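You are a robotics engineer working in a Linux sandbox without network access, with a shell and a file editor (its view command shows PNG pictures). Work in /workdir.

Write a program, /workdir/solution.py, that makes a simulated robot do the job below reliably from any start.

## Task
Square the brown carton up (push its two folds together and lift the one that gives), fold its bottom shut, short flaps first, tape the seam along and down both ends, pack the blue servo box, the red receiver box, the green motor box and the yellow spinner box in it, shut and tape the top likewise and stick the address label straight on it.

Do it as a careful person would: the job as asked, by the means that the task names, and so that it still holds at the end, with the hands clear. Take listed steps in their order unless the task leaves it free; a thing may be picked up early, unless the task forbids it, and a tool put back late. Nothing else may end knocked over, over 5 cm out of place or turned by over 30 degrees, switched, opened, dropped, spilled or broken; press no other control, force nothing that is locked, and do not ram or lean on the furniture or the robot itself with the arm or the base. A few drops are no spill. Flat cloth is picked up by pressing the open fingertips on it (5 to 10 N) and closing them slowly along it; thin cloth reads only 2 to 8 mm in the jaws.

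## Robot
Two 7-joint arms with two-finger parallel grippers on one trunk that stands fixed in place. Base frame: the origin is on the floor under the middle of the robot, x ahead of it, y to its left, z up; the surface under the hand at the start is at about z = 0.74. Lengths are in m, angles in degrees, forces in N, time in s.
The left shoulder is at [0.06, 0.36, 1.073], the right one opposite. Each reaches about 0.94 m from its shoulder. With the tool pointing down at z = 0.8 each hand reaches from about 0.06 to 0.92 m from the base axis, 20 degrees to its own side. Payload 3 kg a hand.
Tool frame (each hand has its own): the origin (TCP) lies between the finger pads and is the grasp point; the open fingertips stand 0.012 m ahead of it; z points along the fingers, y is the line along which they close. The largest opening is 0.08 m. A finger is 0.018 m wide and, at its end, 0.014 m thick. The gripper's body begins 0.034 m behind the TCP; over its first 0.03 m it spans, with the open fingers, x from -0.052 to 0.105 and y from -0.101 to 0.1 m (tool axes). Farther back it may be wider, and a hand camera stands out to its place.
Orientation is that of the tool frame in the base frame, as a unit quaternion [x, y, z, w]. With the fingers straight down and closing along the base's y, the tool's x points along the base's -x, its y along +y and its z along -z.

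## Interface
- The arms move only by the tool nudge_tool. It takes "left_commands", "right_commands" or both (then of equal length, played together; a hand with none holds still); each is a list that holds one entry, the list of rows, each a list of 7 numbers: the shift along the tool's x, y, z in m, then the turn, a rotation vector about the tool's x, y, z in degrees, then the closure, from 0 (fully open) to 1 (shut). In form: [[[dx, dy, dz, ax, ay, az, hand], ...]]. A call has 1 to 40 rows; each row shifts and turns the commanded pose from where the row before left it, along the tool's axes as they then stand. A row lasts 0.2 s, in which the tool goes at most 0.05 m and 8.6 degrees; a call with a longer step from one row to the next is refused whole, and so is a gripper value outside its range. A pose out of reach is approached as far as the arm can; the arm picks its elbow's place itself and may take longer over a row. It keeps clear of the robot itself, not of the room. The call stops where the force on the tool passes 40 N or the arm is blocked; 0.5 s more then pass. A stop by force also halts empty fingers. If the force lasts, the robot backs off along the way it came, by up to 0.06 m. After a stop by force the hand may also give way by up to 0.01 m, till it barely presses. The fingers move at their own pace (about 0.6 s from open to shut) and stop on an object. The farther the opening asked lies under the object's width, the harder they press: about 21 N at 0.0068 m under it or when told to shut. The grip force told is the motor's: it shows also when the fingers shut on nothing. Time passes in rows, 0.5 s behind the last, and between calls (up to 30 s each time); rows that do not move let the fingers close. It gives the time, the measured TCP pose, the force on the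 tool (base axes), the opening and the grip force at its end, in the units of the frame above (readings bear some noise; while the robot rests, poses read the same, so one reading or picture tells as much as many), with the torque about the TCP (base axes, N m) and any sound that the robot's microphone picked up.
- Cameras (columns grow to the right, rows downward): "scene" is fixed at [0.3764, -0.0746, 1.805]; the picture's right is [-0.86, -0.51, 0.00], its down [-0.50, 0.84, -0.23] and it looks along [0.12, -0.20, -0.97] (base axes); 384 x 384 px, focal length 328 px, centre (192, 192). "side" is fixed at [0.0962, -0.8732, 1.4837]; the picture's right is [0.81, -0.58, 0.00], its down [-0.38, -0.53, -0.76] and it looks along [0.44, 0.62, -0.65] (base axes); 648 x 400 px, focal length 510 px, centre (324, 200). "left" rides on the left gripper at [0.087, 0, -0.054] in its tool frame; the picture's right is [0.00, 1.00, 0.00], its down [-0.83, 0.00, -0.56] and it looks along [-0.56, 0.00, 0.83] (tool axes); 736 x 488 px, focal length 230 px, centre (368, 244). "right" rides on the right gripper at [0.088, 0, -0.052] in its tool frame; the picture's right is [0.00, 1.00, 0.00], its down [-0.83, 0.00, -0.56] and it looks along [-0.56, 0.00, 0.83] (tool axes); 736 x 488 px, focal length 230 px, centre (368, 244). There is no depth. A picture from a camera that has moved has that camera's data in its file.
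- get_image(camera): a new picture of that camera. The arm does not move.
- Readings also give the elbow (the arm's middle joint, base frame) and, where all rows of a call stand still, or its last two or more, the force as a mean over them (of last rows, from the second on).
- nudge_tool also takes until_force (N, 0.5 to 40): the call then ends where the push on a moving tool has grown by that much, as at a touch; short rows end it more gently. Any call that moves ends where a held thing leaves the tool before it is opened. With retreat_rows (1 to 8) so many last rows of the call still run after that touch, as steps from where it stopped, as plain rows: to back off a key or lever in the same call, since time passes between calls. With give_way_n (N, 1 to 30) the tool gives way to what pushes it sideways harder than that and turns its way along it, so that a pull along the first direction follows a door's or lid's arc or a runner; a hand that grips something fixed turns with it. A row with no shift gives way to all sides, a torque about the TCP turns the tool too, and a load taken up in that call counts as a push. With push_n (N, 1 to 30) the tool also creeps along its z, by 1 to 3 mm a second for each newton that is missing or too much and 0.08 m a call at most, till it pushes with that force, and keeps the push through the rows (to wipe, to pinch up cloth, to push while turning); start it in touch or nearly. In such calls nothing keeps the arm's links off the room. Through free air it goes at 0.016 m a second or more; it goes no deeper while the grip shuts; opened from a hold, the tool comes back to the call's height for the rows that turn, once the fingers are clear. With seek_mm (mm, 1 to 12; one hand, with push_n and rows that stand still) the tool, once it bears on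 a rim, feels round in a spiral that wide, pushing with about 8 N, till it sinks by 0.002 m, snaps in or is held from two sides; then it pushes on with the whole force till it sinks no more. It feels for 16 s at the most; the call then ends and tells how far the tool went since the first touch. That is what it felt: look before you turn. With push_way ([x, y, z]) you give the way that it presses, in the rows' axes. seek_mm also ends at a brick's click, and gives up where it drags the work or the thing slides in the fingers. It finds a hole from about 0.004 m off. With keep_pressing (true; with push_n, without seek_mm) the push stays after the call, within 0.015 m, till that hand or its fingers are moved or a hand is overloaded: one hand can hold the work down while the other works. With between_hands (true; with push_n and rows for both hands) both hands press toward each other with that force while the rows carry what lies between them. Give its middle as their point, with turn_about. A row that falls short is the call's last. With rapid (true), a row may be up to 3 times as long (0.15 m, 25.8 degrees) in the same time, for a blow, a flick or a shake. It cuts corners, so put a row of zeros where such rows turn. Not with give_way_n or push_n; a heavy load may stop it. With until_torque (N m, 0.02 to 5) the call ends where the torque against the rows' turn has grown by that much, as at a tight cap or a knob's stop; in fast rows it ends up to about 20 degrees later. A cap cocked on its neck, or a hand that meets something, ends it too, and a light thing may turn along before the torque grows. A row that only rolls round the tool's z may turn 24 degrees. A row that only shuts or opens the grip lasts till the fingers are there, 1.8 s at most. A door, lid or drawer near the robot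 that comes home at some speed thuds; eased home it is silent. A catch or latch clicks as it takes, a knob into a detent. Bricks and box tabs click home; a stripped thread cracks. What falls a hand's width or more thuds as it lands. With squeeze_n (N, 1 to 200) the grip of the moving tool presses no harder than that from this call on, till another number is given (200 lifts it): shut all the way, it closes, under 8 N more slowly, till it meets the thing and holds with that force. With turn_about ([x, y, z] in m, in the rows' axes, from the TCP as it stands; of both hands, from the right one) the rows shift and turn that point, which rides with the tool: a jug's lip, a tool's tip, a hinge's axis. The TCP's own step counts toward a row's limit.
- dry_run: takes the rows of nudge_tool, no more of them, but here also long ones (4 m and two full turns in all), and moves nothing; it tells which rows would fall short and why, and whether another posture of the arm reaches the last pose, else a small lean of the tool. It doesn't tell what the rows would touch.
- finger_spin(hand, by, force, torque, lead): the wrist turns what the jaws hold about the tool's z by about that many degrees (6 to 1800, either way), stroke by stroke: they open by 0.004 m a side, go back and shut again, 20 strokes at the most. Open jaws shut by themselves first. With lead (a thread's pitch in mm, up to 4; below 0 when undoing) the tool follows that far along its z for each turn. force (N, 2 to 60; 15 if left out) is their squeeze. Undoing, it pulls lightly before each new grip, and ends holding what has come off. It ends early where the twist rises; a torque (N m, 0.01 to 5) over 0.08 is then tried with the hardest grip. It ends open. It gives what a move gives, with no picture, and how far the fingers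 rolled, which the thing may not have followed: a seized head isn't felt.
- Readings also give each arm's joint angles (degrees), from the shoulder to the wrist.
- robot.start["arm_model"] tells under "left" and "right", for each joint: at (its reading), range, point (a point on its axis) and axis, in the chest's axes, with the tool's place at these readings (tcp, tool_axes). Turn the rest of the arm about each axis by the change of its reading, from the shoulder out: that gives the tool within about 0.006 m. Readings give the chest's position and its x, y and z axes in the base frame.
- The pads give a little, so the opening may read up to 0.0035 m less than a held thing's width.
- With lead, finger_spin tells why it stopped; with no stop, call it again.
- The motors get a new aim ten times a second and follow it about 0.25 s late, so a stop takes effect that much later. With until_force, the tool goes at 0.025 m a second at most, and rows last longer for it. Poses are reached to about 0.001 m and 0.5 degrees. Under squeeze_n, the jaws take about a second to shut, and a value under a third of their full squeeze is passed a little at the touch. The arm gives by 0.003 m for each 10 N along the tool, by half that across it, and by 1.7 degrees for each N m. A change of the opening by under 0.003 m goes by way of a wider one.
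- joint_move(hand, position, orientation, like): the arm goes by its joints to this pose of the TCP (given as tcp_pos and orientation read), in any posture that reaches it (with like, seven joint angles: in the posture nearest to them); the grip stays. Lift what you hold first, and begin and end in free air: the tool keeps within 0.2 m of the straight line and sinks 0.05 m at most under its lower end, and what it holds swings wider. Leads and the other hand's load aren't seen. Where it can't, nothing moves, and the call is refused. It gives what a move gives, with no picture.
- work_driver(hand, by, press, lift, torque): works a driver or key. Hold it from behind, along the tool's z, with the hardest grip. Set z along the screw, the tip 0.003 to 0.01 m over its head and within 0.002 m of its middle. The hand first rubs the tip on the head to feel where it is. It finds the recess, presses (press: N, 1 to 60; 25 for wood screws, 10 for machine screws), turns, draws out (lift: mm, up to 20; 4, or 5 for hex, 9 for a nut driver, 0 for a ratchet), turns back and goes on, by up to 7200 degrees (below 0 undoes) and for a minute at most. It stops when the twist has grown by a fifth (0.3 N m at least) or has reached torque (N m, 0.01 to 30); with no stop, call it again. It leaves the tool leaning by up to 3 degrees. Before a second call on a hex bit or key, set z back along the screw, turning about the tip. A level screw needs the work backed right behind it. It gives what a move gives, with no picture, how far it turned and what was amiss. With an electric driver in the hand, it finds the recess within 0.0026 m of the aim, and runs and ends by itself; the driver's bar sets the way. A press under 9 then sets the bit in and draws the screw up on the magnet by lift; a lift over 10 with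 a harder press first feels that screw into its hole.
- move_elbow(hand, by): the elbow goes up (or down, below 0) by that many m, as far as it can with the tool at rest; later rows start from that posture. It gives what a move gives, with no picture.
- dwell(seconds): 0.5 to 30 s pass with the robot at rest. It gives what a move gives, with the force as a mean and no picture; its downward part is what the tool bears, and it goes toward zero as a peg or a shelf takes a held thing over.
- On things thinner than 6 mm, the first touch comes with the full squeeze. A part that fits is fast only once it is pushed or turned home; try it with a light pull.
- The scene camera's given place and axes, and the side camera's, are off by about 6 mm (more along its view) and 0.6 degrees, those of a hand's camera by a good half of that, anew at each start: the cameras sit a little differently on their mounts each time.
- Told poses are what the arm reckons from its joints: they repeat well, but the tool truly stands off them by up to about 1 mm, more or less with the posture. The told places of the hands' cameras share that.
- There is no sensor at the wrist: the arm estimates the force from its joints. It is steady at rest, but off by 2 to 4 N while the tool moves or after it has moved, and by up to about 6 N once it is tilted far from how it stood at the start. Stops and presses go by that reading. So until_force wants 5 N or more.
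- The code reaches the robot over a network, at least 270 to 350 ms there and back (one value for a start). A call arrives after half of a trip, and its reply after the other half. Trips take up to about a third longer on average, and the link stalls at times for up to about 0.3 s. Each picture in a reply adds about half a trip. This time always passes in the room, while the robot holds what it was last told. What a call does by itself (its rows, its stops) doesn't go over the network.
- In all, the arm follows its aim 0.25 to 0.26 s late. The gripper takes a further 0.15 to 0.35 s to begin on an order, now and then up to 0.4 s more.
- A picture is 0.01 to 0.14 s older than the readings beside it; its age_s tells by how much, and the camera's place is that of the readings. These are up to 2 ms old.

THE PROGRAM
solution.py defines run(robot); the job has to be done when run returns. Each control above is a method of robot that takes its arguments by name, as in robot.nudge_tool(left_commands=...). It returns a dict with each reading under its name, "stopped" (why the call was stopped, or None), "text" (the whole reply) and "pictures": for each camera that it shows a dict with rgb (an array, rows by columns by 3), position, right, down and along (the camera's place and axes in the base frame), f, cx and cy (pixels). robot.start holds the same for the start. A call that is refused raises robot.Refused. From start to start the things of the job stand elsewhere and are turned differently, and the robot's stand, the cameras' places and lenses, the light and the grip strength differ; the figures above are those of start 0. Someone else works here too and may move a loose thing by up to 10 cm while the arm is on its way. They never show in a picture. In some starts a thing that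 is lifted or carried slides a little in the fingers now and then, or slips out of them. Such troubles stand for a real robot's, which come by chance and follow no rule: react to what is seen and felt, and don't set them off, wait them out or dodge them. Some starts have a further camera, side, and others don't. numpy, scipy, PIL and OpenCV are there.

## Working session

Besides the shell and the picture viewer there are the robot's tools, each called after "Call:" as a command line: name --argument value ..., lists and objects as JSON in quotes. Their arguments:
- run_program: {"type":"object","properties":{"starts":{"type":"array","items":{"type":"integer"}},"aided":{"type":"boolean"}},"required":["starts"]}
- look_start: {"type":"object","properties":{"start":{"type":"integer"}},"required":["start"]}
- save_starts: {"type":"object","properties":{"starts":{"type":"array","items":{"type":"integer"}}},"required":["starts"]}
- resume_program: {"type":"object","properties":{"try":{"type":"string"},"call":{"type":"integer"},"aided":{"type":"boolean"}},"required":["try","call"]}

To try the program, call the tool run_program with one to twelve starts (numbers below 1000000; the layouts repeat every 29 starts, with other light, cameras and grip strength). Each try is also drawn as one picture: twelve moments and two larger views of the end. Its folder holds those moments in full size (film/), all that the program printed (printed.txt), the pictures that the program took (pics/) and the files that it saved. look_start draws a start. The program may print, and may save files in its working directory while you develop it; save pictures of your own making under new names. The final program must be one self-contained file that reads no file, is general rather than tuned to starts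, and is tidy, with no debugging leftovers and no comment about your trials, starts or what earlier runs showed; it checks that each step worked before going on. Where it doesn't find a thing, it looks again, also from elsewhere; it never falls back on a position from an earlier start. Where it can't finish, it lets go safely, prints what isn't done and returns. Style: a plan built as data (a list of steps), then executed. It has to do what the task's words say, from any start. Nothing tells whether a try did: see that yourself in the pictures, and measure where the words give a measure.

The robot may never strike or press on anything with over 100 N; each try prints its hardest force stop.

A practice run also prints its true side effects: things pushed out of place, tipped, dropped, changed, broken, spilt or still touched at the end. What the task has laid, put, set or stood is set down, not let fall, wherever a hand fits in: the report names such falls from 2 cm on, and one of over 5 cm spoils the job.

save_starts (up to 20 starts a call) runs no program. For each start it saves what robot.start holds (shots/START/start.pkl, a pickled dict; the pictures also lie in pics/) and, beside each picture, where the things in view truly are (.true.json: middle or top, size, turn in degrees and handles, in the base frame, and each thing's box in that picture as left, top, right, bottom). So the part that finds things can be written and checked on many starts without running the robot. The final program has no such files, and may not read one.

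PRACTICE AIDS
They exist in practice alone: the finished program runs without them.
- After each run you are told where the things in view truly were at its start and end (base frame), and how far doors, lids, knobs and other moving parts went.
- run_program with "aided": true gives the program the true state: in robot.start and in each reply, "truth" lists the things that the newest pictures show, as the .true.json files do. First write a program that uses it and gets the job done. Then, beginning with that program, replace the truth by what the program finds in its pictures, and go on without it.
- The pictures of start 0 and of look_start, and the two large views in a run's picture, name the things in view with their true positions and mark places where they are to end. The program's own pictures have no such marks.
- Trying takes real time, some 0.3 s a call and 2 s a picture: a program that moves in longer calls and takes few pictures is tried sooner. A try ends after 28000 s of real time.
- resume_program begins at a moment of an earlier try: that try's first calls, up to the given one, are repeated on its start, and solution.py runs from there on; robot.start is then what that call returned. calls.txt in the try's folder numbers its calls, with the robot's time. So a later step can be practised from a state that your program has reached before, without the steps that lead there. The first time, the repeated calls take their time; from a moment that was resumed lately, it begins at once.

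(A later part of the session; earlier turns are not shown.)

```bash
cd /workdir; cat src/p6*.py
```

```text
# ---------------------------------------------------------------- the job

PARK = {"left": (vec(0.35, 0.35, 1.1), DOWN), "right": (vec(0.45, -0.62, 1.1), DOWN)}

# Opening the flat carton: the raised wall's angle and how far each hand pushes its fold in.
POP = [(0, 0.002), (6, 0.002), (6, 0.008), (12, 0.006), (18, 0.005), (24, 0.004), (30, 0.003)] + [(a, 0.002) for a in range(34, 91, 4)]

# The tape gun's roller, as (x beyond the carton's end, z over its top, pitch), and the pace of each stretch.
UP_FAR_END = [([(0.03, 0.06, 100), (0.021, 0, 108), (0.019, -0.055, 110)], 0.015), ([(0.005, -0.055, 112)], 0.003),
              ([(0.005, -0.003, 112)], 0.006), ([(0.005, 0.004, 112), (0.005, 0.008, 110), (0, 0.009, 100)], 0.003),
              ([(-0.068, 0.009, 85)], 0.006)]
DOWN_NEAR_END = [([(-0.067, 0.009, 80), (-0.028, 0.008, 70), (0.002, 0.008, 60)], 0.008),
                 ([(0.017, 0.008, 55), (0.017, -0.004, 20), (0.009, -0.006, 20)], 0.004), ([(0.009, -0.055, 20)], 0.006),
                 ([(0.018, -0.057, 25), (0.02, -0.057, 55)], 0.004), ([(0.064, -0.057, 55)], 0.006), ([(0.074, 0.05, 62)], 0.02)]


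class Job:
    def __init__(self, robot):
        self.arms = Arms(robot)
        self.eyes = Eyes(robot, self.arms)
        self.stages, self.sites = stages(), {}
        self.bench = self.carton = None
        self.stacks, self.packed = {1: FLOOR, -1: FLOOR}, []

    # ---- getting about, and looking

    def ceiling(self):
        """The height at which a hand passes over everything."""
        return max(TABLE + 0.115, self.carton.corners()[:, 2].max() + 0.03) if self.carton else TABLE + 0.16

    def reach(self, site, left=None, right=None, opening=0.0):
        """Take the hands over everything to poses of a site's frame. A hand without a pose gets out of the way."""
        goals = {hand: placed(site, [pose])[0] if pose else PARK[hand] for hand, pose in zip(HANDS, (left, right))}
        self.arms.opening.update({hand: opening for hand, pose in zip(HANDS, (left, right)) if pose})
        self.arms.travel(self.ceiling(), **goals)
        self.arms.settle()

    def closer_look(self, site):
        hand, pictures = "left" if site[1] > -0.25 else "right", []
        for y in (-0.09, 0.09):
            self.reach((*site[:2], 0), **{hand: facing(-0.13, y, max(self.ceiling() + 0.1, 1.0), TABLE)}, opening=0.08)
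            pictures += self.eyes.look(hand)
        return pictures

    def locate(self, name, pictures, finder, *details):
        site, support = finder(pictures, self.bench, *details)
        if support < 0.5:
            site, support = finder(pictures + self.closer_look(site), self.bench, *details)
        require(support > 0.4, f"the {name} isn't found")
        return site

    def take_stock(self):
        """Find everything that is still on the table."""
        pictures = self.eyes.survey(self.ceiling())
        bench = self.bench = self.bench or Bench(*table_edges(pictures), leaflet_foot(pictures))
        if self.carton is None:
            self.carton = Carton(self.locate("carton", pictures, find_flat), None, [2])
        bench.gun = self.locate("tape gun", pictures, find_gun)
        if bench.feeder is None:
            bench.feeder = self.locate("label", pictures, find_feeder)
        for name, size in BOXES.items():
            if name not in self.packed:
                bench.boxes[name] = Box(self.locate(f"{name} box", pictures, find_box, name, size), size)

    def see_carton(self):
        """Look at the carton from two sides and take its site and angles from the pictures."""
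        corners, pictures = self.carton.corners(), []
        middle, top = (corners.min(axis=0) + corners.max(axis=0)) / 2, corners[:, 2].max()
        for x, y, above in ((-0.08, 0.2, 0.17), (0.05, 0.22, 0.26)):
            height, target = max(top, TABLE + 0.1) + above, max(top - 0.04, TABLE)
            self.reach((*middle[:2], 0), facing(x, y, height, target), facing(-x, -y, height, target), opening=0.08)
            pictures += self.eyes.look(*HANDS)
            carton, support = self.carton.seek(pictures)
            if support > 0.5:
                break
        require(support > 0.35, "the carton isn't found")
        self.carton = carton
        return carton

    def confirm_carton(self, *hands):
        """A last look from close by."""
        self.eyes.look(*hands)

    # ---- the boxes

    def pick(self, name, tilts):
        """Take a box up. Tells how it is held: (quarter turns, tilt)."""
        arms, box = self.arms, self.bench.boxes[name]
        solids = self.bench.fixtures() + self.bench.others(name) + [self.carton.solid()]
        _, quarter, tilt, askew = self.bench.best_grasp(box, solids, tilts)
        pose, width, _ = box.grasp(quarter, tilt, askew)
        self.reach((0, 0, 0), right=moved(pose, Z * 0.075), opening=min(width + 0.022, 0.08))
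        site, support = fit(self.eyes.look("right"), name, standing(lambda: box_shape(box.size)), box.site, (0.006, 0.006, 6))
        require(support > 0.35, f"the {name} box isn't where it was")
        box.site = site
        pose = box.grasp(quarter, tilt, askew)[0]
        arms.move(right=[moved(pose, Z * 0.03)])
        arms.move(right=[pose], until_force=12)
        require(arms.pose("right")[0][2] < pose[0][2] + 0.006, f"the hand met something at the {name} box")
        require(abs(arms.grip("right", 0) - width + 0.0015) < 0.005, f"the {name} box isn't gripped")
        arms.shift("right", Z * 0.04, pace=0.02)
        return quarter, tilt

    def set_down(self, pose, width):
        """Lower the box in the right hand from over the pose till it stands, and let it go."""
        self.arms.move(right=[moved(pose, Z * 0.025)], pace=0.025)
        self.arms.move(right=[pose], until_force=10, pace=0.005)
        self.arms.grip("right", min(width + 0.01, 0.08))
        self.arms.shift("right", Z * 0.06, pace=0.015)

    def choose_sites(self):
        """Where to work. Gives the points that the work takes up."""
        self.sites = {name: stage.best_site(self.bench) for name, stage in self.stages.items() if name != "label"}
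        lying, site = self.stages["lying"], self.carton.site
        if lying.cost(self.bench, site) < lying.cost(self.bench, self.sites["lying"]) + 0.03:
            self.sites["lying"] = site
        swept = [at(between_site, filled(tube_shape(2))) for between_site in self.bench.slide(site, self.sites["lying"])]
        return thinned(np.vstack([at(site, self.stages[name].points) for name, site in self.sites.items()] + swept))

    def make_room(self):
        """Put aside the boxes that are in the way of the work, or couldn't be got at beside the open carton."""
        bench, busy = self.bench, self.choose_sites()
        carton = [Carton(self.sites["top up"], ON_BOTTOM, (-45, -20, -75, -75)).solid()]
        waiting = [name for name, box in bench.boxes.items() if clearance(busy, [box.solid()]) < ELBOW_ROOM
                   or bench.best_grasp(box, bench.fixtures() + bench.others(name) + carton, PACKING_TILTS)[0] > 0.004]
        while waiting:
            name = min(waiting, key=lambda n: bench.best_grasp(bench.boxes[n], bench.fixtures() + bench.others(n), ANY_TILTS)[0])
            waiting.remove(name)
            quarter, tilt = self.pick(name, ANY_TILTS)
            box = bench.spot_for(name, (quarter, tilt, 0), busy, carton)
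            pose, width, _ = box.grasp(quarter, tilt)
            self.arms.travel(self.ceiling() + 0.02, right=moved(pose, Z * 0.04))
            self.set_down(pose, width)
            bench.boxes[name] = box

    def pack(self, name, side):
        arms, box = self.arms, self.bench.boxes[name]
        quarter, _ = self.pick(name, PACKING_TILTS)
        _, width, extent = box.grasp(quarter, 0)
        offset, level = max(0.032, extent / 2 + 0.004), self.stacks[side] + box.size[2]
        arms.travel(self.ceiling() + 0.02, right=placed(self.carton.site, [in_carton(side, offset, 1.0)])[0])
        self.confirm_carton("right")
        arms.move(right=placed(self.carton.site, [in_carton(side, offset, 0.92)]))
        self.set_down(placed(self.carton.site, [in_carton(side, offset, level)])[0], width)
        self.stacks[side] = level
        self.packed.append(name)
        del self.bench.boxes[name]
        arms.move(right=placed(self.carton.site, [in_carton(side, offset, 1.0)]))
        self.confirm_carton("right")

    # ---- the carton

    def slide_carton(self):
        """Draw the flat carton under two fingertips to the place where it is opened."""
        arms, goal = self.arms, self.sites["lying"]
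        start = self.see_carton().site
        if np.linalg.norm((goal - start) * (1, 1, 0.002)) < 0.012:
            return
        self.reach(start, right=on_flat(0.07), opening=0.08)
        self.confirm_carton("right")
        arms.move(right=placed(start, [on_flat(0.015)]))
        arms.move(right=placed(start, [on_flat(-0.004)]), pace=0.004)
        arms.move(right=[placed(site, [on_flat(-0.004)])[0] for site in self.bench.slide(start, goal)], pace=0.012, degrees=3)
        arms.shift("right", Z * 0.03, pace=0.01)
        self.carton.site = goal
        require(np.linalg.norm((goal - self.see_carton().site) * (1, 1, 0.002)) < 0.02, "the flat carton didn't follow the fingers")

    def square_up(self):
        """Push the folds together, lift the right one, and bend the carton on so that it springs back square."""
        arms, site, angle = self.arms, self.carton.site, self.carton.angles[0]
        stations = [(backstop(inward, np.interp(a, (30, 60), (8, 28))), lifter(a, inward)) for a, inward in POP if a >= min(angle - 6, 72)]
        outside = [moved(pose, Y * 0.014 * side) for pose, side in zip(stations[0], (1, -1))]
        self.reach(site, *(moved(pose, Z * 0.1) for pose in outside))
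        self.confirm_carton(*HANDS)
        arms.pair(site, [[moved(pose, Z * 0.008) for pose in outside]], pace=0.02)
        arms.pair(site, [outside] + stations[:3], pace=0.0025)
        if stations[3:]:
            arms.pair(site, stations[3:], pace=0.006, degrees=3)
        site = self.carton.site = beside(site, 0, -SQUARING_SHIFT)
        arms.move(right=placed(site, [bender(106, 0, 12, 0.003), bender(106, 0), bender(108, -0.003)]), pace=0.003, degrees=3)
        arms.shift("left", at((0, 0, site[2]), (0, 0.03, 0.06)), at((0, 0, site[2]), (0, 0.1, 0.2)), pace=0.02)
        arms.move(right=placed(site, [bender(a, -0.003) for a in ramp(110, 128, 2.5)]))
        arms.move(right=placed(site, [bender(a, -0.003) for a in ramp(129, 137, 1)]), until_force=10)
        arms.wait(2)
        back = [bender(a, np.interp(a, (70, 100, 130), (0.008, 0.005, 0))) for a in ramp(129, 70, 3)]
        arms.move(right=placed(site, back + [moved(back[-1], vec(0, -0.05, 0.05))]))
        self.carton.angles[0] = 88
        require(abs(self.see_carton().angles[0] - 90) < 8, "the carton isn't square")

    def stand_up(self):
        """Take the carton between both hands and tip it onto its top flaps."""
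        arms, (x, y, _) = self.arms, self.sites["bottom up"]
        site, goal = beside(self.carton.site, 0, -0.108 * cos(self.carton.angles[0])), vec(x, y, 0)
        z, half = TABLE + 0.108, LENGTH - 0.0017
        self.reach(site, *clamp(z + 0.12, LENGTH + 0.03, 35, 0))
        self.confirm_carton(*HANDS)
        arms.pair(site, [clamp(z, LENGTH + 0.03, 35, 0), clamp(z, LENGTH + 0.007, 35, 0)], pace=0.025)
        arms.pair(site, [clamp(z, half, 35, 0)], pace=0.004)
        arms.pair(site, [clamp(z + 0.03, half, 35, 0), clamp(z + 0.1, half, 10, 0)], pace=0.01, degrees=3)
        self.carry([(between_site, clamp(z + 0.1, half, 10, roll, roll / 6000))
                    for between_site, roll in zip(np.linspace(site, goal, 19), np.linspace(0, 90, 19))])
        arms.pair(goal, [clamp(ON_FLAPS + 0.02, half, 15, 90, 0.015)], pace=0.012)
        arms.pair(goal, [clamp(ON_FLAPS, out, 15, 90, 0.015) for out in (half, LENGTH + 0.007, LENGTH + 0.04)], pace=0.004)
        self.carton = Carton((x, y, 90), ON_FLAPS, (0, 0, 0, 0))
        self.see_carton()

    def carry(self, stations, **options):
        """Move both hands through (site, pair of poses in its frame)."""
        self.arms.move(*zip(*(placed(site, pair) for site, pair in stations)), **options)

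    def fold_bottom_short_flaps(self):
        arms, site = self.arms, self.carton.site
        self.reach(site, *on_short_flaps(-25, 0.08), opening=0.08)
        self.confirm_carton(*HANDS)
        arms.pair(site, [on_short_flaps(a) for a in [*ramp(-25, 90, 10), *ramp(95, 155, 5)]])
        arms.wait(4)
        arms.pair(site, [on_short_flaps(a) for a in ramp(150, 60, 5)] + [on_short_flaps(60, 0.1)])
        self.carton.angles[:2] = 85
        require(min(self.see_carton().angles[:2]) > 60, "the short flaps didn't stay down")

    def turn_lengthwise(self):
        """Pinch a long flap and turn the carton, so that its seam will point away from the robot."""
        arms, site, goal = self.arms, self.carton.site, self.sites["bottom up"]
        self.reach(site, right=pinching(0.07), opening=0.04)
        self.confirm_carton("right")
        arms.move(right=placed(site, [pinching(0)]), pace=0.02)
        require(arms.grip("right", 0) > 0.0008, "the long flap isn't gripped")
        way = [placed(between_site, [pinching(0.004)])[0] for between_site in np.linspace(site, goal, 19)]
        arms.move(right=way + placed(goal, [pinching(0)]), pace=0.015)
        arms.grip("right", 0.032)
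        arms.shift("right", Z * 0.06)
        self.carton.site = goal
        require(abs(self.see_carton().site[2] - goal[2]) < 12, "the carton didn't turn")

    def shut_long_flaps(self, x=0.0):
        """Press one long flap down with each hand, so far beyond the carton's middle. Gives the site of that place."""
        site, middle, first = beside(self.carton.site, x, 0), self.carton.middle, min(*self.carton.angles[2:], 45) - 18
        outside = [moved(pose, Y * 0.012 * side) for pose, side in zip(on_long_flaps(middle, first), (1, -1))]
        self.reach(site, *(moved(pose, Z * 0.08) for pose in outside))
        self.confirm_carton(*HANDS)
        self.arms.pair(site, [outside] + [on_long_flaps(middle, a) for a in ramp(first, 95, 5)], pace=0.03)
        return site

    def fold_long_flaps(self):
        site, middle = self.shut_long_flaps(), self.carton.middle
        self.arms.wait(6)
        way = [on_long_flaps(middle, a) for a in ramp(90, 30, 5)]
        self.arms.pair(site, way + [[moved(pose, Z * 0.06) for pose in way[-1]]])
        self.carton.angles[2:] = 45
        require(min(self.see_carton().angles[2:]) > 25, "the long flaps didn't stay down")

    def shift_carton(self, stage, extra=lambda sites: 0):
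        """If the carton stands badly for the next work, take it between both hands to a better site."""
        arms, stage, site = self.arms, self.stages[stage], self.carton.site
        goal = stage.best_site(self.bench, extra)
        if stage.cost(self.bench, site) + extra(site[None]) < stage.cost(self.bench, goal) + extra(goal[None]) + 0.035:
            return
        z, half = self.carton.middle + 0.015, WIDTH - 0.0012
        self.reach(site, *clamp(z + 0.15, WIDTH + 0.05, 40, 90))
        self.confirm_carton(*HANDS)
        arms.pair(site, [clamp(z + 0.02, WIDTH + 0.03, 28, 90), clamp(z, WIDTH + 0.008, 28, 90)], pace=0.025)
        arms.pair(site, [clamp(z, half, 28, 90), clamp(z + 0.004, half, 28, 90)], pace=0.003)
        self.carry([(between_site, clamp(z + 0.004, half, 28, 90)) for between_site in np.linspace(site, goal, 6)], pace=0.008, degrees=2)
        arms.pair(goal, [clamp(z, half, 28, 90), clamp(z, WIDTH + 0.008, 28, 90)], pace=0.003)
        arms.pair(goal, [clamp(z + 0.02, WIDTH + 0.04, 28, 90), clamp(z + 0.15, WIDTH + 0.05, 45, 90)], pace=0.025)
        self.carton.site = goal
        self.see_carton()

    def turn_over(self):
        arms, site, goal = self.arms, self.carton.site, self.sites["top up"]
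        z, end, half = ON_FLAPS - 0.015, ON_BOTTOM + 0.0155, WIDTH - 0.0012
        self.reach(site, *clamp(z + 0.2, WIDTH + 0.08, 70, 0))
        arms.pair(site, [clamp(z + 0.2, WIDTH + 0.08, 40, -45), clamp(z + 0.15, WIDTH + 0.04, 35, -90)])
        self.confirm_carton(*HANDS)
        arms.pair(site, [clamp(z, WIDTH + 0.022, 35, -90), clamp(z, WIDTH + 0.007, 35, -90)], pace=0.025)
        arms.pair(site, [clamp(z, half, 35, -90)], pace=0.004)
        arms.pair(site, [clamp(z + 0.03, half, 35, -90), clamp(z + 0.11, half, 10, -90)], pace=0.01, degrees=3)
        self.carry([(between_site, clamp(z + 0.11, half, 10, roll))
                    for between_site, roll in zip(np.linspace(site, goal, 29), np.linspace(-90, 90, 29))])
        arms.pair(goal, [clamp(end + 0.08, half, 28, 90), clamp(end + 0.01, half, 28, 90)], pace=0.01, degrees=3)
        arms.pair(goal, [clamp(end, half, 28, 90), clamp(end, WIDTH + 0.007, 28, 90)], pace=0.004)
        arms.pair(goal, [clamp(end + 0.02, WIDTH + 0.04, 28, 90), clamp(end + 0.2, WIDTH + 0.06, 50, 90)], pace=0.02)
        self.carton = Carton(goal, ON_BOTTOM, (0, 0, 0, 0))
        self.see_carton()

    def spread_long_flaps(self):
        """Bend the long flaps outward, to make way for the hand."""
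        arms, site = self.arms, self.carton.site
        first = max(self.carton.angles[2:]) + 8
        self.reach(site, *(moved(pose, Z * 0.06) for pose in in_long_flaps(first, 0.004)))
        self.confirm_carton(*HANDS)
        arms.pair(site, [in_long_flaps(first, 0.004)] + [in_long_flaps(a) for a in ramp(first, -125, 5)], pace=0.02)
        arms.wait(2)
        arms.pair(site, [in_long_flaps(a) for a in ramp(-115, -55, 10)] + [[moved(pose, Z * 0.08) for pose in in_long_flaps(-55)]])
        self.carton.angles[2:] = -60
        require(max(self.see_carton().angles[2:]) < -40, "the long flaps didn't stay spread")

    def bend_short_flaps(self, folding, ends, hold):
        """Top up: the left hand holds the carton down while the right one bends each short flap to its angle."""
        arms, site = self.arms, self.carton.site
        self.reach(site, left=on_rim(0.09), opening=0 if folding else 0.08)
        self.confirm_carton("left")
        arms.move(left=placed(site, [on_rim(0.008)]), pace=0.02)
        arms.move(left=placed(site, [on_rim(-0.007)]), pace=0.004)
        arms.opening["right"] = 0
        for inward, angle, end in zip((X, -X), self.carton.angles, ends):
            first = angle - 10 if folding else angle + 6
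            start = on_short_flap(inward, first, folding, 0.005)
            arms.travel(self.ceiling(), right=placed(site, [moved(start, Z * 0.04)])[0])
            arms.move(right=placed(site, [start] + [on_short_flap(inward, a, folding) for a in ramp(first, end, 5)]), pace=0.02)
            arms.wait(hold)
            back = [on_short_flap(inward, a, folding) for a in ramp(end, 85 if folding else -15, 7)]
            arms.move(right=placed(site, back + [moved(back[-1], Z * 0.06)]))
        arms.move(left=placed(site, [on_rim(0.04)]), pace=0.02)

    def spread_short_flaps(self):
        self.bend_short_flaps(False, (-75, -25), 0.5)
        self.carton.angles[:2] = -35, -10
        require(max(self.see_carton().angles[:2]) < 3, "the short flaps didn't stay spread")

    def fold_top_short_flaps(self):
        self.see_carton()
        self.bend_short_flaps(True, (155, 155), 4)
        self.carton.angles[:2] = 88
        require(min(self.see_carton().angles[:2]) > 60, "the short flaps didn't stay down")

    # ---- tape and label

    def take_gun(self):
        """Tells the hand's pose at which the gun was taken."""
        arms, bench = self.arms, self.bench
        arms.shift("right", Z * 0.03)
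        arms.opening["right"] = 0.056
        arms.travel(self.ceiling(), right=placed(bench.gun, [with_gun(Z * (GUN_Z + 0.16), np.eye(3))])[0])
        site, support = fit(self.eyes.look("right"), "gun", standing(gun_shape), bench.gun, (0.006, 0.006, 3))
        require(support > 0.4, "the tape gun isn't where it was")
        bench.gun = site
        rest = placed(site, [with_gun(Z * GUN_Z, np.eye(3))])[0]
        arms.move(right=[moved(rest, Z * 0.03)])
        arms.move(right=[rest], until_force=12)
        require(arms.pose("right")[0][2] < rest[0][2] + 0.004, "the hand met something at the tape gun")
        require(abs(arms.grip("right", 0) - 0.021) < 0.006, "the tape gun isn't gripped")
        arms.shift("right", Z * 0.03, pace=0.006)
        arms.shift("right", Z * 0.22, pace=0.03)
        return rest

    def return_gun(self, rest):
        arms = self.arms
        arms.sweep("right", (vec(0.42, -0.55, 1.15), arms.aim["right"][1]), pace=0.03)
        arms.sweep("right", moved(rest, Z * 0.25), pace=0.03, degrees=6)
        arms.move(right=[moved(rest, Z * 0.02)], pace=0.03)
        arms.move(right=[rest], pace=0.005, until_force=10)
        arms.grip("right", 0.056)
        arms.shift("right", Z * 0.15, pace=0.015)

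    def roll_tape(self, stretches, end):
        site, top = self.carton.site, self.carton.middle + HEIGHT + CARD
        for stations, pace in stretches:
            way = [taping(end * (LENGTH + x), top + z, pitch) for x, z, pitch in stations]
            self.arms.move(right=placed(site, way), pace=pace, degrees=3.5)

    def tape(self, stage):
        """The left hand holds the flaps shut; the gun runs up the far end, along the seam and down the near end."""
        self.shift_carton(stage)
        arms, site, top = self.arms, self.carton.site, self.carton.middle + HEIGHT + CARD
        self.shut_long_flaps(0.065)
        arms.shift("left", Z * 0.009)
        arms.opening["left"] = 0.024
        arms.move(left=placed(site, [over_seam(top, 0.005), over_seam(top, -0.005)]), pace=0.012)
        self.carton.angles[:] = 90
        rest = self.take_gun()
        arms.sweep("right", placed(site, [taping(LENGTH + 0.035, top + 0.11, 100)])[0], pace=0.03, degrees=5)
        self.roll_tape(UP_FAR_END, 1)
        arms.move(left=placed(site, [over_seam(top, 0.045), moved(over_seam(top, 0.065), Y * 0.08)]), pace=0.02)
        arms.opening["left"] = 0
        arms.move(left=placed(site, [beside_seam(top, 0.05, 0.03)] + [beside_seam(top, up) for up in (0.01, 0.003, -0.004)]), pace=0.02)
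        self.roll_tape(DOWN_NEAR_END, -1)
        arms.move(left=placed(site, [beside_seam(top, 0.03, 0.02), beside_seam(top, 0.15, 0.15)]), pace=0.02)
        self.return_gun(rest)
        self.see_carton()

    def stick_label(self):
        arms, bench = self.arms, self.bench
        hand = np.vstack([hand_points(pose, 0.03) for pose in placed(bench.feeder, [at_label(ahead, 0.008) for ahead in (0, -0.025)])])
        self.shift_carton("label", lambda sites: np.array([
            12 * max(0.008 - clearance(hand, [Carton(site, ON_BOTTOM, (90,) * 4).solid()]), 0) for site in sites]))
        self.reach(bench.feeder, right=at_label(-0.03, 0.09), opening=0.032)
        site, support = fit(self.eyes.look("right"), "paper", standing(label_shape), bench.feeder, (0.004, 0.004, 2), (6, 4, 3, 3))
        require(support > 0.4, "the label isn't where it was")
        arms.move(right=placed(site, [at_label(-0.025, 0.006)]), pace=0.02)
        arms.move(right=placed(site, [at_label(0, 0.006), at_label(0, 0.002)]), pace=0.005)
        arms.grip("right", 0)
        arms.move(right=placed(site, [at_label(-0.003, 0.02)]), pace=0.004)
        arms.move(right=placed(site, [at_label(-0.01, 0.1)]), pace=0.008)
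        site = self.carton.site
        arms.travel(TABLE + 0.28, right=placed(site, [moved(laying(51), Z * 0.1)])[0], pace=0.025, degrees=6)
        self.confirm_carton("right")
        arms.move(right=placed(site, [moved(laying(51), Z * 0.04)]), pace=0.015)
        arms.move(right=placed(site, [laying(a) for a in ramp(51, 13, 6)]), pace=0.005)
        arms.opening["left"] = 0
        arms.travel(self.ceiling(), left=placed(site, [moved(on_label(0.015, 0.05), Y * 0.1)])[0])
        arms.move(left=placed(site, [on_label(0.015, 0.03)]), pace=0.02)
        arms.move(left=placed(site, [on_label(0.015, -0.003)]), pace=0.005)
        arms.grip("right", 0.012)
        arms.move(right=placed(site, [moved(laying(13, 50), vec(-0.028, 0, 0.008))]), pace=0.002, degrees=3)
        arms.move(right=placed(site, [moved(laying(13, 50), vec(-0.035, 0, 0.06))]), pace=0.008)
        arms.travel(TABLE + 0.25, right=PARK["right"])
        presses = [on_label(along, up) for along in (0.05, 0.08, 0.1) for up in (0.025, -0.003, 0.025)]
        arms.move(left=placed(site, [on_label(0.015, 0.025)] + presses), pace=0.006)
        self.see_carton()

    def clear_hands(self):
        self.reach((0, 0, 0))

    def recover(self):
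        """Let go, and look at everything anew."""
        for hand in HANDS:
            self.arms.grip(hand, min(self.arms.width(hand) + 0.02, 0.08))
        self.arms.move(*([moved(self.arms.aim[hand], -0.04 * self.arms.aim[hand][1][:, 2])] for hand in HANDS), pace=0.01)
        self.take_stock()
        self.see_carton()


PLAN = [
    ("find the things", Job.take_stock),
    ("make room", Job.make_room),
    ("bring the flat carton into reach", Job.slide_carton),
    ("square the carton up", Job.square_up),
    ("stand it bottom up", Job.stand_up),
    ("fold the bottom's short flaps", Job.fold_bottom_short_flaps),
    ("turn it lengthwise", Job.turn_lengthwise),
    ("fold the bottom's long flaps", Job.fold_long_flaps),
    ("tape the bottom", Job.tape, "bottom up"),
    ("turn the carton over", Job.turn_over),
    ("spread the top's long flaps", Job.spread_long_flaps),
    ("spread the top's short flaps", Job.spread_short_flaps),
    ("pack the blue servo box", Job.pack, "blue", 1),
    ("pack the red receiver box", Job.pack, "red", -1),
    ("pack the green motor box", Job.pack, "green", 1),
    ("pack the yellow spinner box", Job.pack, "yellow", -1),
    ("fold the top's short flaps", Job.fold_top_short_flaps),
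    ("fold the top's long flaps", Job.fold_long_flaps),
    ("tape the top", Job.tape, "top up"),
    ("stick the label on", Job.stick_label),
    ("clear the hands", Job.clear_hands),
]
```

```bash
cd /workdir; cat src/p2*.py src/p3*.py
```

```text
# ---------------------------------------------------------------- seeing

CAMERA_AT, CAMERA_AXES = vec(0.087, 0, -0.053), frame(vec(-0.561, 0, 0.828), Y)


def view(eye, target, azimuth):
    """The hand's pose that aims its camera at the target, the picture's right along the azimuth."""
    R = frame(vec(*target) - eye, vec(cos(azimuth), sin(azimuth), 0)) @ CAMERA_AXES.T
    return vec(*eye) - R @ CAMERA_AT, R


def facing(x, y, z, target_z):
    """The view from (x, y, z) onto the vertical through the origin, the camera on the hand's far side from it."""
    return view((x, y, z), (0, 0, target_z), math.degrees(math.atan2(-y, -x)) + 90)


def rise(values, low, high):
    return np.clip((values - low) / (high - low), 0, 1)


def log_colours(rgb):
    red, green, blue = np.moveaxis(np.log(rgb + 4), -1, 0)
    return np.stack([red - green, green - blue, (red + green + blue) / 3], -1)


def brown(a, b):
    return (0.53 * a + 0.85 * b) * rise(np.abs(0.85 * a - 0.53 * b), 0.3, 0.15)


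def unprinted(image):
    return cv2.morphologyEx(np.ascontiguousarray(image), cv2.MORPH_CLOSE, np.ones((7, 7)))


# How much a colour (red-green, green-blue, light; relative to the table) looks like each thing.
TONES = {
    "card": lambda a, b, light: rise(brown(a, b), 0.07, 0.35) * rise(brown(a, b), 0.8, 0.6),
    "tape": lambda a, b, light: rise(brown(a, b), 0.42, 0.62),
    "table": lambda a, b, light: rise(np.abs(brown(a, b) - 0.15), 0.07, 0.13) * rise(light, -0.8, -0.45),
    "blue": lambda a, b, light: rise(np.minimum(-b, 0.1 - a), 0.05, 0.35),
    "red": lambda a, b, light: rise(a - np.abs(b - 0.12), 0.1, 0.6),
    "green": lambda a, b, light: rise(np.minimum(-a, b + 0.1), 0.05, 0.32),
    "yellow": lambda a, b, light: rise(np.minimum(b - 1.4 * a, b + 2 * a - 0.3), 0.08, 0.4),
    "gun": lambda a, b, light: rise(a + 0.2 * b, 0.27, 0.5),
    "dark": lambda a, b, light: rise(light, -0.25, -0.8) * rise(np.hypot(a, b), 0.3, 0.18),
    "paper": lambda a, b, light: unprinted(rise(light, -0.6, 0.3) * rise(np.hypot(a, b), 0.32, 0.1)),
    "light": lambda a, b, light: light,
    "mat": lambda a, b, light: -a,
}


class Picture:
    """What a hand's camera saw, and from where."""

    def __init__(self, hand, shot, opening, mount):
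        self.hand, self.rgb = hand, np.asarray(shot["rgb"], np.float32)
        self.told = vec(*shot["position"]), np.column_stack([shot["right"], shot["down"], shot["along"]])
        self.focal, self.centre = shot["f"], vec(shot["cx"], shot["cy"]) - 0.5
        self.colour, self.tones = None, {}
        self.correct(mount)
        self.free = np.ones(self.rgb.shape[:2], np.uint8)
        fingers = [[(x, side * (opening / 2 + out), z) for x, outs, z in ((0.011, (-0.003, 0.02), 0.015), (0.015, (0, 0.032), -0.034))
                    for out in outs] + [(-0.011, side * (opening / 2 - 0.003), 0.015)] for side in (-1, 1)]
        for part in fingers + [block((-0.05, -0.12, -0.06), (0.034, 0.12, -0.034))]:
            corners = self.told[0] + (np.array(part) - CAMERA_AT) @ CAMERA_AXES @ self.told[1].T
            cv2.fillConvexPoly(self.free, cv2.convexHull(self.project(corners).astype(np.int32)), 0)

    def correct(self, mount):
        """Apply the camera's offset and turn on its mount, both in its own axes."""
        self.eye, self.axes = self.told[0] + self.told[1] @ mount[:3], self.told[1] @ spin(mount[3:])

    def hide(self, pieces):
        """Leave out what these pieces cover."""
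        self.free &= 1 - cv2.dilate(silhouette(self, pieces), np.ones((7, 7)))

    def project(self, points):
        local = (points - self.eye) @ self.axes
        return np.clip(self.centre + self.focal * local[..., :2] / np.maximum(local[..., 2:], 0.005), -5000, 5000)

    def rays(self, pixels):
        rays = np.concatenate([(pixels - self.centre) / self.focal, np.ones(pixels.shape[:-1] + (1,))], -1) @ self.axes.T
        return rays / np.linalg.norm(rays, axis=-1, keepdims=True)

    def table_colours(self):
        """Log colours of the pixels that look at the middle of the table, as (red-green, green-blue, light)."""
        pixels = self.project(plane(np.arange(0.45, 0.8, 0.006), np.arange(-0.8, 0.0, 0.006), TABLE))
        return log_colours(self.read(self.rgb, pixels)[self.read(self.free, pixels) > 0])

    def balance(self, cast):
        """Take all colours relative to the table's."""
        seen = self.table_colours()
        grey = seen[np.abs(seen[:, :2] - cast).max(axis=1) < 0.05, 2]
        light = np.percentile(grey, 65) if len(grey) > 30 else math.log(180)
        self.colour = log_colours(cv2.GaussianBlur(self.rgb, (0, 0), 0.6)) - np.float32([*cast, light])

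    def tone(self, kind):
        if kind not in self.tones:
            self.tones[kind] = np.ascontiguousarray(TONES[kind](*np.moveaxis(self.colour, -1, 0)), np.float32)
        return self.tones[kind]

    @staticmethod
    def read(image, pixels):
        flat = pixels.reshape(-1, 2).astype(np.float32)
        padded = np.pad(flat, ((0, -len(flat) % 1024), (0, 0))).reshape(-1, 1024, 2)
        values = cv2.remap(image, padded, None, cv2.INTER_LINEAR, borderValue=0).reshape(-1, *image.shape[2:])
        return values[:len(flat)].reshape(pixels.shape[:-1] + image.shape[2:])


def plane(xs, ys, z):
    return np.stack(np.broadcast_arrays(xs[:, None], ys[None, :], z), -1)


def match_features(pictures):
    """Pixels that show the same spot in two pictures: (first, second, its pixels, the other's)."""
    pitch, low, sift = 0.001, vec(0.25, -1.0), cv2.SIFT_create(2500, contrastThreshold=0.02)
    grid, features = plane(np.arange(low[0], 1.1, pitch), np.arange(low[1], 0.45, pitch), TABLE + 0.03), []
    for picture in pictures:
        pixels = picture.project(grid)
        grey = picture.read(picture.rgb.mean(axis=2), pixels).astype(np.uint8)
        usable = (picture.read(picture.free, pixels) > 0) & (np.linalg.norm(grid - picture.eye, axis=-1) < 0.6)
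        keys, codes = sift.detectAndCompute(grey, cv2.erode(usable.astype(np.uint8), np.ones((13, 13))))
        spots = np.array([(low[0] + key.pt[1] * pitch, low[1] + key.pt[0] * pitch, TABLE + 0.03) for key in keys])
        features.append((picture.project(spots), codes) if len(keys) > 1 else None)
    matches = []
    for i, j in itertools.combinations(range(len(pictures)), 2):
        if features[i] and features[j]:
            good = [(a.queryIdx, a.trainIdx) for a, b in cv2.BFMatcher().knnMatch(features[i][1], features[j][1], k=2)
                    if a.distance < 0.75 * b.distance]
            if good:
                first, second = np.array(good).T
                matches.append((pictures[i], pictures[j], features[i][0][first], features[j][0][second]))
    return matches


def calibrate(pictures):
    """How each camera sits on its mount: so that the rays to the same spots meet."""
    matches = match_features(pictures)
    spread = np.tile(vec(0.003, 0.003, 0.003, 0.006, 0.006, 0.006), 2)

    def misses(mounts):
        for picture in pictures:
            picture.correct(mounts.reshape(2, 6)[HANDS.index(picture.hand)])
        gaps = [np.zeros(0)]
        for first, second, here, there in matches:
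            across = np.cross(first.rays(here), second.rays(there))
            gaps.append(across @ (second.eye - first.eye) / np.linalg.norm(across, axis=1))
        return np.concatenate(gaps)

    mounts = np.zeros(12)
    for tolerance in (0.005, 0.002, 0.001, 0.0006):
        near = np.abs(misses(mounts)) < 3 * tolerance
        mounts = least_squares(lambda m: np.concatenate([misses(m)[near] / tolerance, m / spread]),
                               mounts, x_scale=spread, loss="soft_l1").x
    return dict(zip(HANDS, mounts.reshape(2, 6)))


def table_cast(pictures):
    """The grey table's colour in these pictures of one camera."""
    seen = np.vstack([picture.table_colours() for picture in pictures])
    seen = seen[(np.abs(seen[:, :2]).max(axis=1) < 0.25) & (seen[:, 2] > np.percentile(seen[:, 2], 40)), :2]
    cast = np.median(seen, axis=0)
    return np.median(seen[np.abs(seen - cast).max(axis=1) < 0.06], axis=0)


def sample(pictures, kind, points, doubt=0.0):
    """The mean tone that the pictures show at the points."""
    total, count = 0.25 * doubt, doubt + 1e-6
    for picture in pictures:
        pixels = picture.project(points)
        seen = picture.read(picture.free, pixels)
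        total, count = total + seen * picture.read(picture.tone(kind), pixels), count + seen
    return total / count


def table_edges(pictures):
    """The x of the table's front edge and the y where the green mat with the cloths begins."""
    xs, ys = np.arange(0.2, 0.6, 0.002), np.arange(-0.2, 0.3, 0.002)
    table = sample(pictures, "table", plane(xs, np.arange(-0.7, -0.1, 0.01), TABLE))
    front = xs[4 + np.argmax(np.median(table[8:] - table[:-8], axis=1))]
    green = sample(pictures, "mat", plane(np.arange(front + 0.03, front + 0.4, 0.01), ys, TABLE))
    return front, ys[4 + np.argmax(np.median(green[:, 8:] - green[:, :-8], axis=0))]


def leaflet_foot(pictures):
    """The x at which the leaning leaflet stands: there the pictures agree on its drawings."""
    sheet = plane(np.arange(0.01, 0.13, 0.003), np.arange(-0.7, -0.25, 0.003), 0.0) @ turn(Y, -60).T + Z * TABLE

    def agreement(x):
        total, own = 0, 0
        for picture in pictures:
            pixels = picture.project(sheet + X * x)
            light = picture.read(picture.tone("light"), pixels)
            detail = np.clip(light - cv2.blur(light, (7, 7)), -0.2, 0.2)
            detail *= cv2.erode(picture.read(picture.free, pixels), np.ones((7, 7)))
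            total, own = total + detail, own + detail ** 2
        return np.mean(total ** 2 - own)

    return max(np.arange(0.7, 1.05, 0.004), key=agreement)


# Shapes: each is a list of convex pieces, given by their corners in the frame of the thing's site.

def block(low, high):
    return np.array(list(itertools.product(*zip(low, high))), float)


def box_shape(size, base=TABLE):
    return [block((-size[0] / 2, -size[1] / 2, base), (size[0] / 2, size[1] / 2, base + size[2]))]


def tube_shape(angle):
    """The carton lying on a long wall, about that wall's middle, its short walls raised to the angle."""
    top = (0.15 * sin(angle) + 0.005) * Z - 0.15 * cos(angle) * Y
    bases = [block((-x, -y, TABLE), (x, y, TABLE))[::2]
             for x, y in ((HEIGHT, 0.105 + 0.0035 * sin(angle)), (TUBE, 0.102 + 0.0055 * sin(angle)))]
    return [np.vstack([base, base + top]) for base in bases]


def upright_shape(middle, near, far, right, left):
    """The standing carton with its four upper flaps at these angles."""
    pieces = [block((-LENGTH - CARD, -WIDTH - CARD, TABLE), (LENGTH + CARD, WIDTH + CARD, middle + HEIGHT))]
    for inward, angle in ((X, near), (-X, far), (Y, right), (-Y, left)):
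        half, rise_by, span = (LENGTH, SHORT_HINGE, WIDTH) if inward[0] else (WIDTH, HEIGHT, LENGTH)
        axes = np.array([Z * cos(angle) + inward * sin(angle), np.cross(Z, inward), Z * sin(angle) - inward * cos(angle)])
        flap = block((0, 0.003 - span, -0.0015), (FLAP, span - 0.003, 0.0015))
        pieces.append(flap @ axes + Z * (middle + rise_by) - inward * half)
    return pieces


def gun_shape():
    return [np.vstack([ring(ROLL, GUN_Z + z, 20) for z in (-0.023, 0.023)]) + vec(*GUN_ROLL, 0), block(*GUN_HANDLE)]


def feeder_shape():
    return [block(*FEEDER)]


def label_shape(z=LABEL_Z - 0.001):
    x, y = LABEL[0] / 2 + 0.0007, LABEL[1] / 2 + 0.0007
    return [block((-x, -y, z), (x, y, z))[::2]]


def standing(shape):
    """A model that takes a site, followed by the shape's own parameters."""
    return lambda values: [at(values[:3], piece) for piece in shape(*values[3:])]


def silhouette(picture, pieces):
    mask = np.zeros(picture.free.shape, np.uint8)
    for piece in pieces:
        cv2.fillConvexPoly(mask, cv2.convexHull(np.round(picture.project(piece) * 16).astype(np.int32)), 1, shift=4)
    return mask


def overlap(pictures, kind, pieces):
    """Grows with each pixel of the right tone that the pieces cover, and falls with each other one."""
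    masks = [silhouette(picture, pieces) & picture.free for picture in pictures]
    return sum((cv2.mean(picture.tone(kind), mask)[0] - 0.5) * cv2.countNonZero(mask) for picture, mask in zip(pictures, masks))


def outline(picture, pieces, reach):
    """Points of the pieces' outline: their weights over the corners, their normals, and how far out the tone ends."""
    corners, spots, first = picture.project(np.vstack(pieces)), [], 0
    for piece in pieces:
        hull = first + cv2.convexHull(corners[first:first + len(piece)].astype(np.float32), returnPoints=False)[:, 0]
        for a, b in zip(hull, np.roll(hull, -1)):
            count = min(int(np.linalg.norm(corners[b] - corners[a]) / 4 + 0.3), 60)
            spots += [(a, b, (k + 0.5) / count) for k in range(count)]
        first += len(piece)
    a, b, share = np.array(spots or [(0, 1, 0.5)]).T
    weights = np.eye(len(corners))[a.astype(int)] * (1 - share[:, None]) + np.eye(len(corners))[b.astype(int)] * share[:, None]
    points, along = weights @ corners, corners[b.astype(int)] - corners[a.astype(int)]
    normals = along[:, ::-1] * (1, -1) / (np.linalg.norm(along, axis=1, keepdims=True) + 1e-9)
    keep = picture.read(silhouette(picture, pieces), points + 3 * normals) == 0
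    for offset in (-reach - 2, reach + 2):
        keep &= picture.read(picture.free, points + offset * normals) > 0
    return weights[keep], normals[keep], points[keep]


def tone_edges(picture, kind, points, normals, reach):
    """How far along each normal the tone falls off, and whether it does so clearly."""
    offsets = np.arange(-reach - 1.5, reach + 1.6, 0.5)
    tone = picture.read(picture.tone(kind), points[:, None] + offsets[:, None] * normals[:, None])
    fall, offsets = tone[:, :-6] - tone[:, 6:], offsets[3:-3]
    peak = np.argmax(fall * (1 - 0.4 * np.abs(offsets) / reach), axis=1)
    near = np.maximum(fall, 0) ** 2 * (np.abs(offsets - offsets[peak, None]) <= 2)
    return near @ offsets / (near.sum(axis=1) + 1e-9), fall[np.arange(len(fall)), peak] > 0.22


def fit(pictures, kind, model, guess, spread, reaches=(12, 8, 5, 4, 3, 3)):
    """Move a model till its outline lies on the tone's edges. Gives its parameters and the share that agrees."""
    values, spread, support = vec(*guess), vec(*spread), 0.0
    for reach in reaches:
        pieces = model(values)
        shapes = np.array([np.vstack(pieces)] + [np.vstack(model(values + 0.01 * step)) for step in np.diag(spread)])
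        slopes, gaps, clear = [np.zeros((0, len(values)))], [np.zeros(0)], [np.zeros(0, bool)]
        for picture in pictures:
            weights, normals, points = outline(picture, pieces, reach)
            if len(points):
                outward = np.sum(weights @ picture.project(shapes) * normals, axis=-1)
                slopes.append((outward[1:] - outward[0]).T / 0.01)
                for found, more in zip((gaps, clear), tone_edges(picture, kind, points, normals, reach)):
                    found.append(more)
        slopes, gaps, clear = np.vstack(slopes), np.concatenate(gaps), np.concatenate(clear)
        step = np.zeros(len(values))
        for _ in range(6):
            trust = slopes.T * clear / (1 + ((gaps - slopes @ step) / (0.3 * reach)) ** 2) ** 2
            step = np.linalg.solve(trust @ slopes + 9 * np.eye(len(values)), trust @ gaps - 9 * (values - guess) / spread)
        values = values + step * spread
        support = np.sum(clear & (np.abs(gaps - slopes @ step) < 1.6)) / max(len(gaps), 20)
    return values, support


def search(pictures, kind, pieces, yaws, region, count=1):
    """The likeliest sites of a shape within a region (x from, x to, y from, y to)."""
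    pitch, border = 0.005, 66
    xs, ys = (np.arange(low - border * pitch, high + border * pitch, pitch) for low, high in (region[:2], region[2:]))
    points = np.vstack([piece.mean(axis=0) + k * (piece - piece.mean(axis=0)) for piece in pieces for k in (0.92, 0.6)]
                       + [piece.mean(axis=0) + 0.92 * ((a + b) / 2 - piece.mean(axis=0))
                          for piece in pieces if len(piece) <= 8 for a, b in itertools.combinations(piece, 2)])
    levels = np.round(points[:, 2], 2)
    maps = {z: sample(pictures, kind, plane(xs, ys, z), doubt=0.5) for z in set(levels)}
    scores = np.zeros((len(yaws), len(xs) - 2 * border, len(ys) - 2 * border))
    for score, yaw in zip(scores, yaws):
        for (i, j), z in zip(np.round((points @ turn(Z, yaw).T)[:, :2] / pitch).astype(int) + border, levels):
            score += maps[z][i:i + score.shape[0], j:j + score.shape[1]]
    sites = []
    for _ in range(count):
        k, i, j = np.unravel_index(np.argmax(scores), scores.shape)
        sites.append(vec(xs[i + border], ys[j + border], yaws[k]))
        scores[:, max(i - 8, 0):i + 9, max(j - 8, 0):j + 9] = 0
    return sites

# ---------------------------------------------------------------- the hands' poses at their work

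def fingertip(point, push, R):
    """The pose at which the shut fingertips just touch, at the point, a face that they push."""
    across = np.abs(R.T @ push)
    return point - 0.012 * R[:, 2] - push * (0.008 * across[0] + 0.014 * across[1]), R


def on_flat(up):
    """Flat carton: the open right fingertips on its middle."""
    return vec(0, -0.075, TABLE + 0.02 + up), DOWN


def backstop(inward, tilt, up=0.0):
    """Lying carton: the left fingertips on the table, against the left fold."""
    R = lean(-Y, tilt, Y)
    return vec(0, 0.105 - inward, TABLE + 0.001 + 0.016 * sin(tilt) + up) + R @ vec(0.008, 0, -0.012), R


def lifter(angle, inward, up=0.0):
    """Lying carton: the right fingertips against the right fold, which rises about its wall's hinge."""
    R = lean(-Y, 12, -Y)
    fold = vec(0, -0.107 + inward - 0.15 * cos(angle), TABLE + 0.001 + 0.15 * sin(angle) + up)
    return fold + R @ vec(0.008, 0, -0.012), R


def bender(angle, out, tilt=30, over=0.008):
    """Lying carton: the right fingers lying on its upper right corner."""
    R = lean(-Y, tilt, -Y)
    corner = vec(0, -0.107, TABLE + 0.008) + (0.15 + out) * vec(0, -cos(angle), sin(angle))
    return corner + R @ vec(0.008, 0, over - 0.012), R


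def clamp(z, half, dip, roll, x=0.0):
    """Both hands' fingertips toward each other along y. Roll 0: the cameras toward the robot; 90: up."""
    return [fingertip(vec(x, 0, z) - push * half, push, turn(np.cross(Z, push), dip) @ frame(push, turn(Y, roll) @ -X))
            for push in (-Y, Y)]


def on_flap(middle, inward, angle, radius, R, folding=True, gap=0.0):
    """Upright carton: shut fingers against an upper flap, which stands at 0 and is shut at 90 degrees."""
    half, rise = (LENGTH, SHORT_HINGE) if inward[0] else (WIDTH, HEIGHT)
    along = Z * cos(angle) + inward * sin(angle)
    face = (Z * sin(angle) - inward * cos(angle)) * (1 if folding else -1)
    hinge = Z * (middle + rise) - inward * half + face * (CARD + gap)
    p, _ = fingertip(hinge + along * radius, -face, R)
    edge = R.T @ (hinge + along * FLAP - p)
    if edge[2] < 0.012:
        flank = unit(R.T @ -face * (1, 1, 0) + 1e-9)
        p = p - R @ flank * max(0.0, 0.008 * abs(flank[0]) + 0.014 * abs(flank[1]) - edge @ flank)
    return p, R


def on_short_flaps(angle, up=0.0):
    """Bottom up, the length across the robot: one finger of each open hand on a short flap."""
    poses = []
    for inward in (-X, X):
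        R = lean(inward, 18, Y)
        along, face = Z * cos(angle) + inward * sin(angle), Z * sin(angle) - inward * cos(angle)
        point = Z * (ON_FLAPS + SHORT_HINGE + up) - inward * LENGTH + along * np.interp(angle, (0, 90), (0.06, 0.04))
        sideways = R[:, 1] * np.sign(R[:, 1] @ inward)
        poses.append((point + face * (CARD + 0.007 * abs(sideways @ face)) - 0.012 * R[:, 2] - 0.047 * sideways, R))
    return poses


def pinching(up):
    """Bottom up, the length across the robot: the right fingers astride the near long flap."""
    return vec(0, WIDTH, ON_FLAPS + TUBE - 0.0175 + up), DOWN


def on_long_flaps(middle, angle, gap=0.0):
    radius, tilt = np.interp(angle, (0, 60), (0.06, 0.045)), np.interp(angle, (-60, -40), (50, 30))
    return [on_flap(middle, inward, angle, radius, lean(inward, tilt, -inward), gap=gap) for inward in (-Y, Y)]


def in_long_flaps(angle, gap=0.0):
    radius, tilt = np.interp(angle, (-125, -60), (0.045, 0.06)), np.interp(angle, (-125, -60), (10, 25))
    return [on_flap(ON_BOTTOM, inward, angle, radius, lean(inward, tilt, -inward), False, gap) for inward in (-Y, Y)]


def on_short_flap(inward, angle, folding=True, gap=0.0):
    """Top up: the right fingers against one short flap."""
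    radius = np.interp(angle, (0, 90), (0.058, 0.04))
    return on_flap(ON_BOTTOM, inward, angle, radius, lean(Y, 8, -Y), folding, gap)


def on_rim(up):
    """Top up: the left fingers on the left wall, holding the carton down."""
    return fingertip(vec(0, WIDTH, ON_BOTTOM + HEIGHT + CARD + up), -Z, lean(-Y, 35, Y))


def over_seam(top, up):
    """The open left fingers, one on each long flap, near the robot's end."""
    return fingertip(vec(-0.058, 0, top + up), -Z, turn(Z, -40) @ turn(Y, -30) @ DOWN)


def beside_seam(top, up, out=0.0):
    return fingertip(vec(0, 0.058 + out, top + up), -Z, lean(-Y, 50, Y))


def with_gun(roller, axes):
    return roller + axes @ GUN_GRASP, axes @ DOWN


def taping(x, z, pitch):
    """The right hand with the gun's roller at (x, z) over the seam; the handle rises at the pitch."""
    forward, upward = vec(cos(pitch), 0, -sin(pitch)), vec(sin(pitch), 0, cos(pitch))
    return with_gun(vec(x, 0, z), np.column_stack([forward, upward, -Y]))


def in_carton(side, offset, z):
    """The right hand with a box at one side of the carton, its camera raised over that side's rim."""
    return vec(0, side * offset, z), frame(-Z, side * Y) @ turn(Y, 22)


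def at_label(ahead=0.0, up=0.0):
    """The right hand with the label's free end between its fingers, one over and one under it."""
    R = frame(X - Z, -Y)
    return vec(0.014 - LABEL[0] / 2 + ahead, 0, LABEL_Z + up) - 0.012 * R[:, 2], R


LABEL_END = vec(0.052, 0.025, ON_BOTTOM + HEIGHT + CARD)


def laying(angle, pitch=40):
    """The right hand with the label's far end on the carton, the label rising at the angle."""
    return LABEL_END + 0.1136 * vec(-cos(angle), 0, sin(angle)), frame(vec(cos(pitch), 0, -sin(pitch)), -Y)


def on_label(along, up):
    return fingertip(LABEL_END + vec(-along, 0.015, up), -Z, turn(Z, -100) @ turn(Y, -45) @ DOWN)
```

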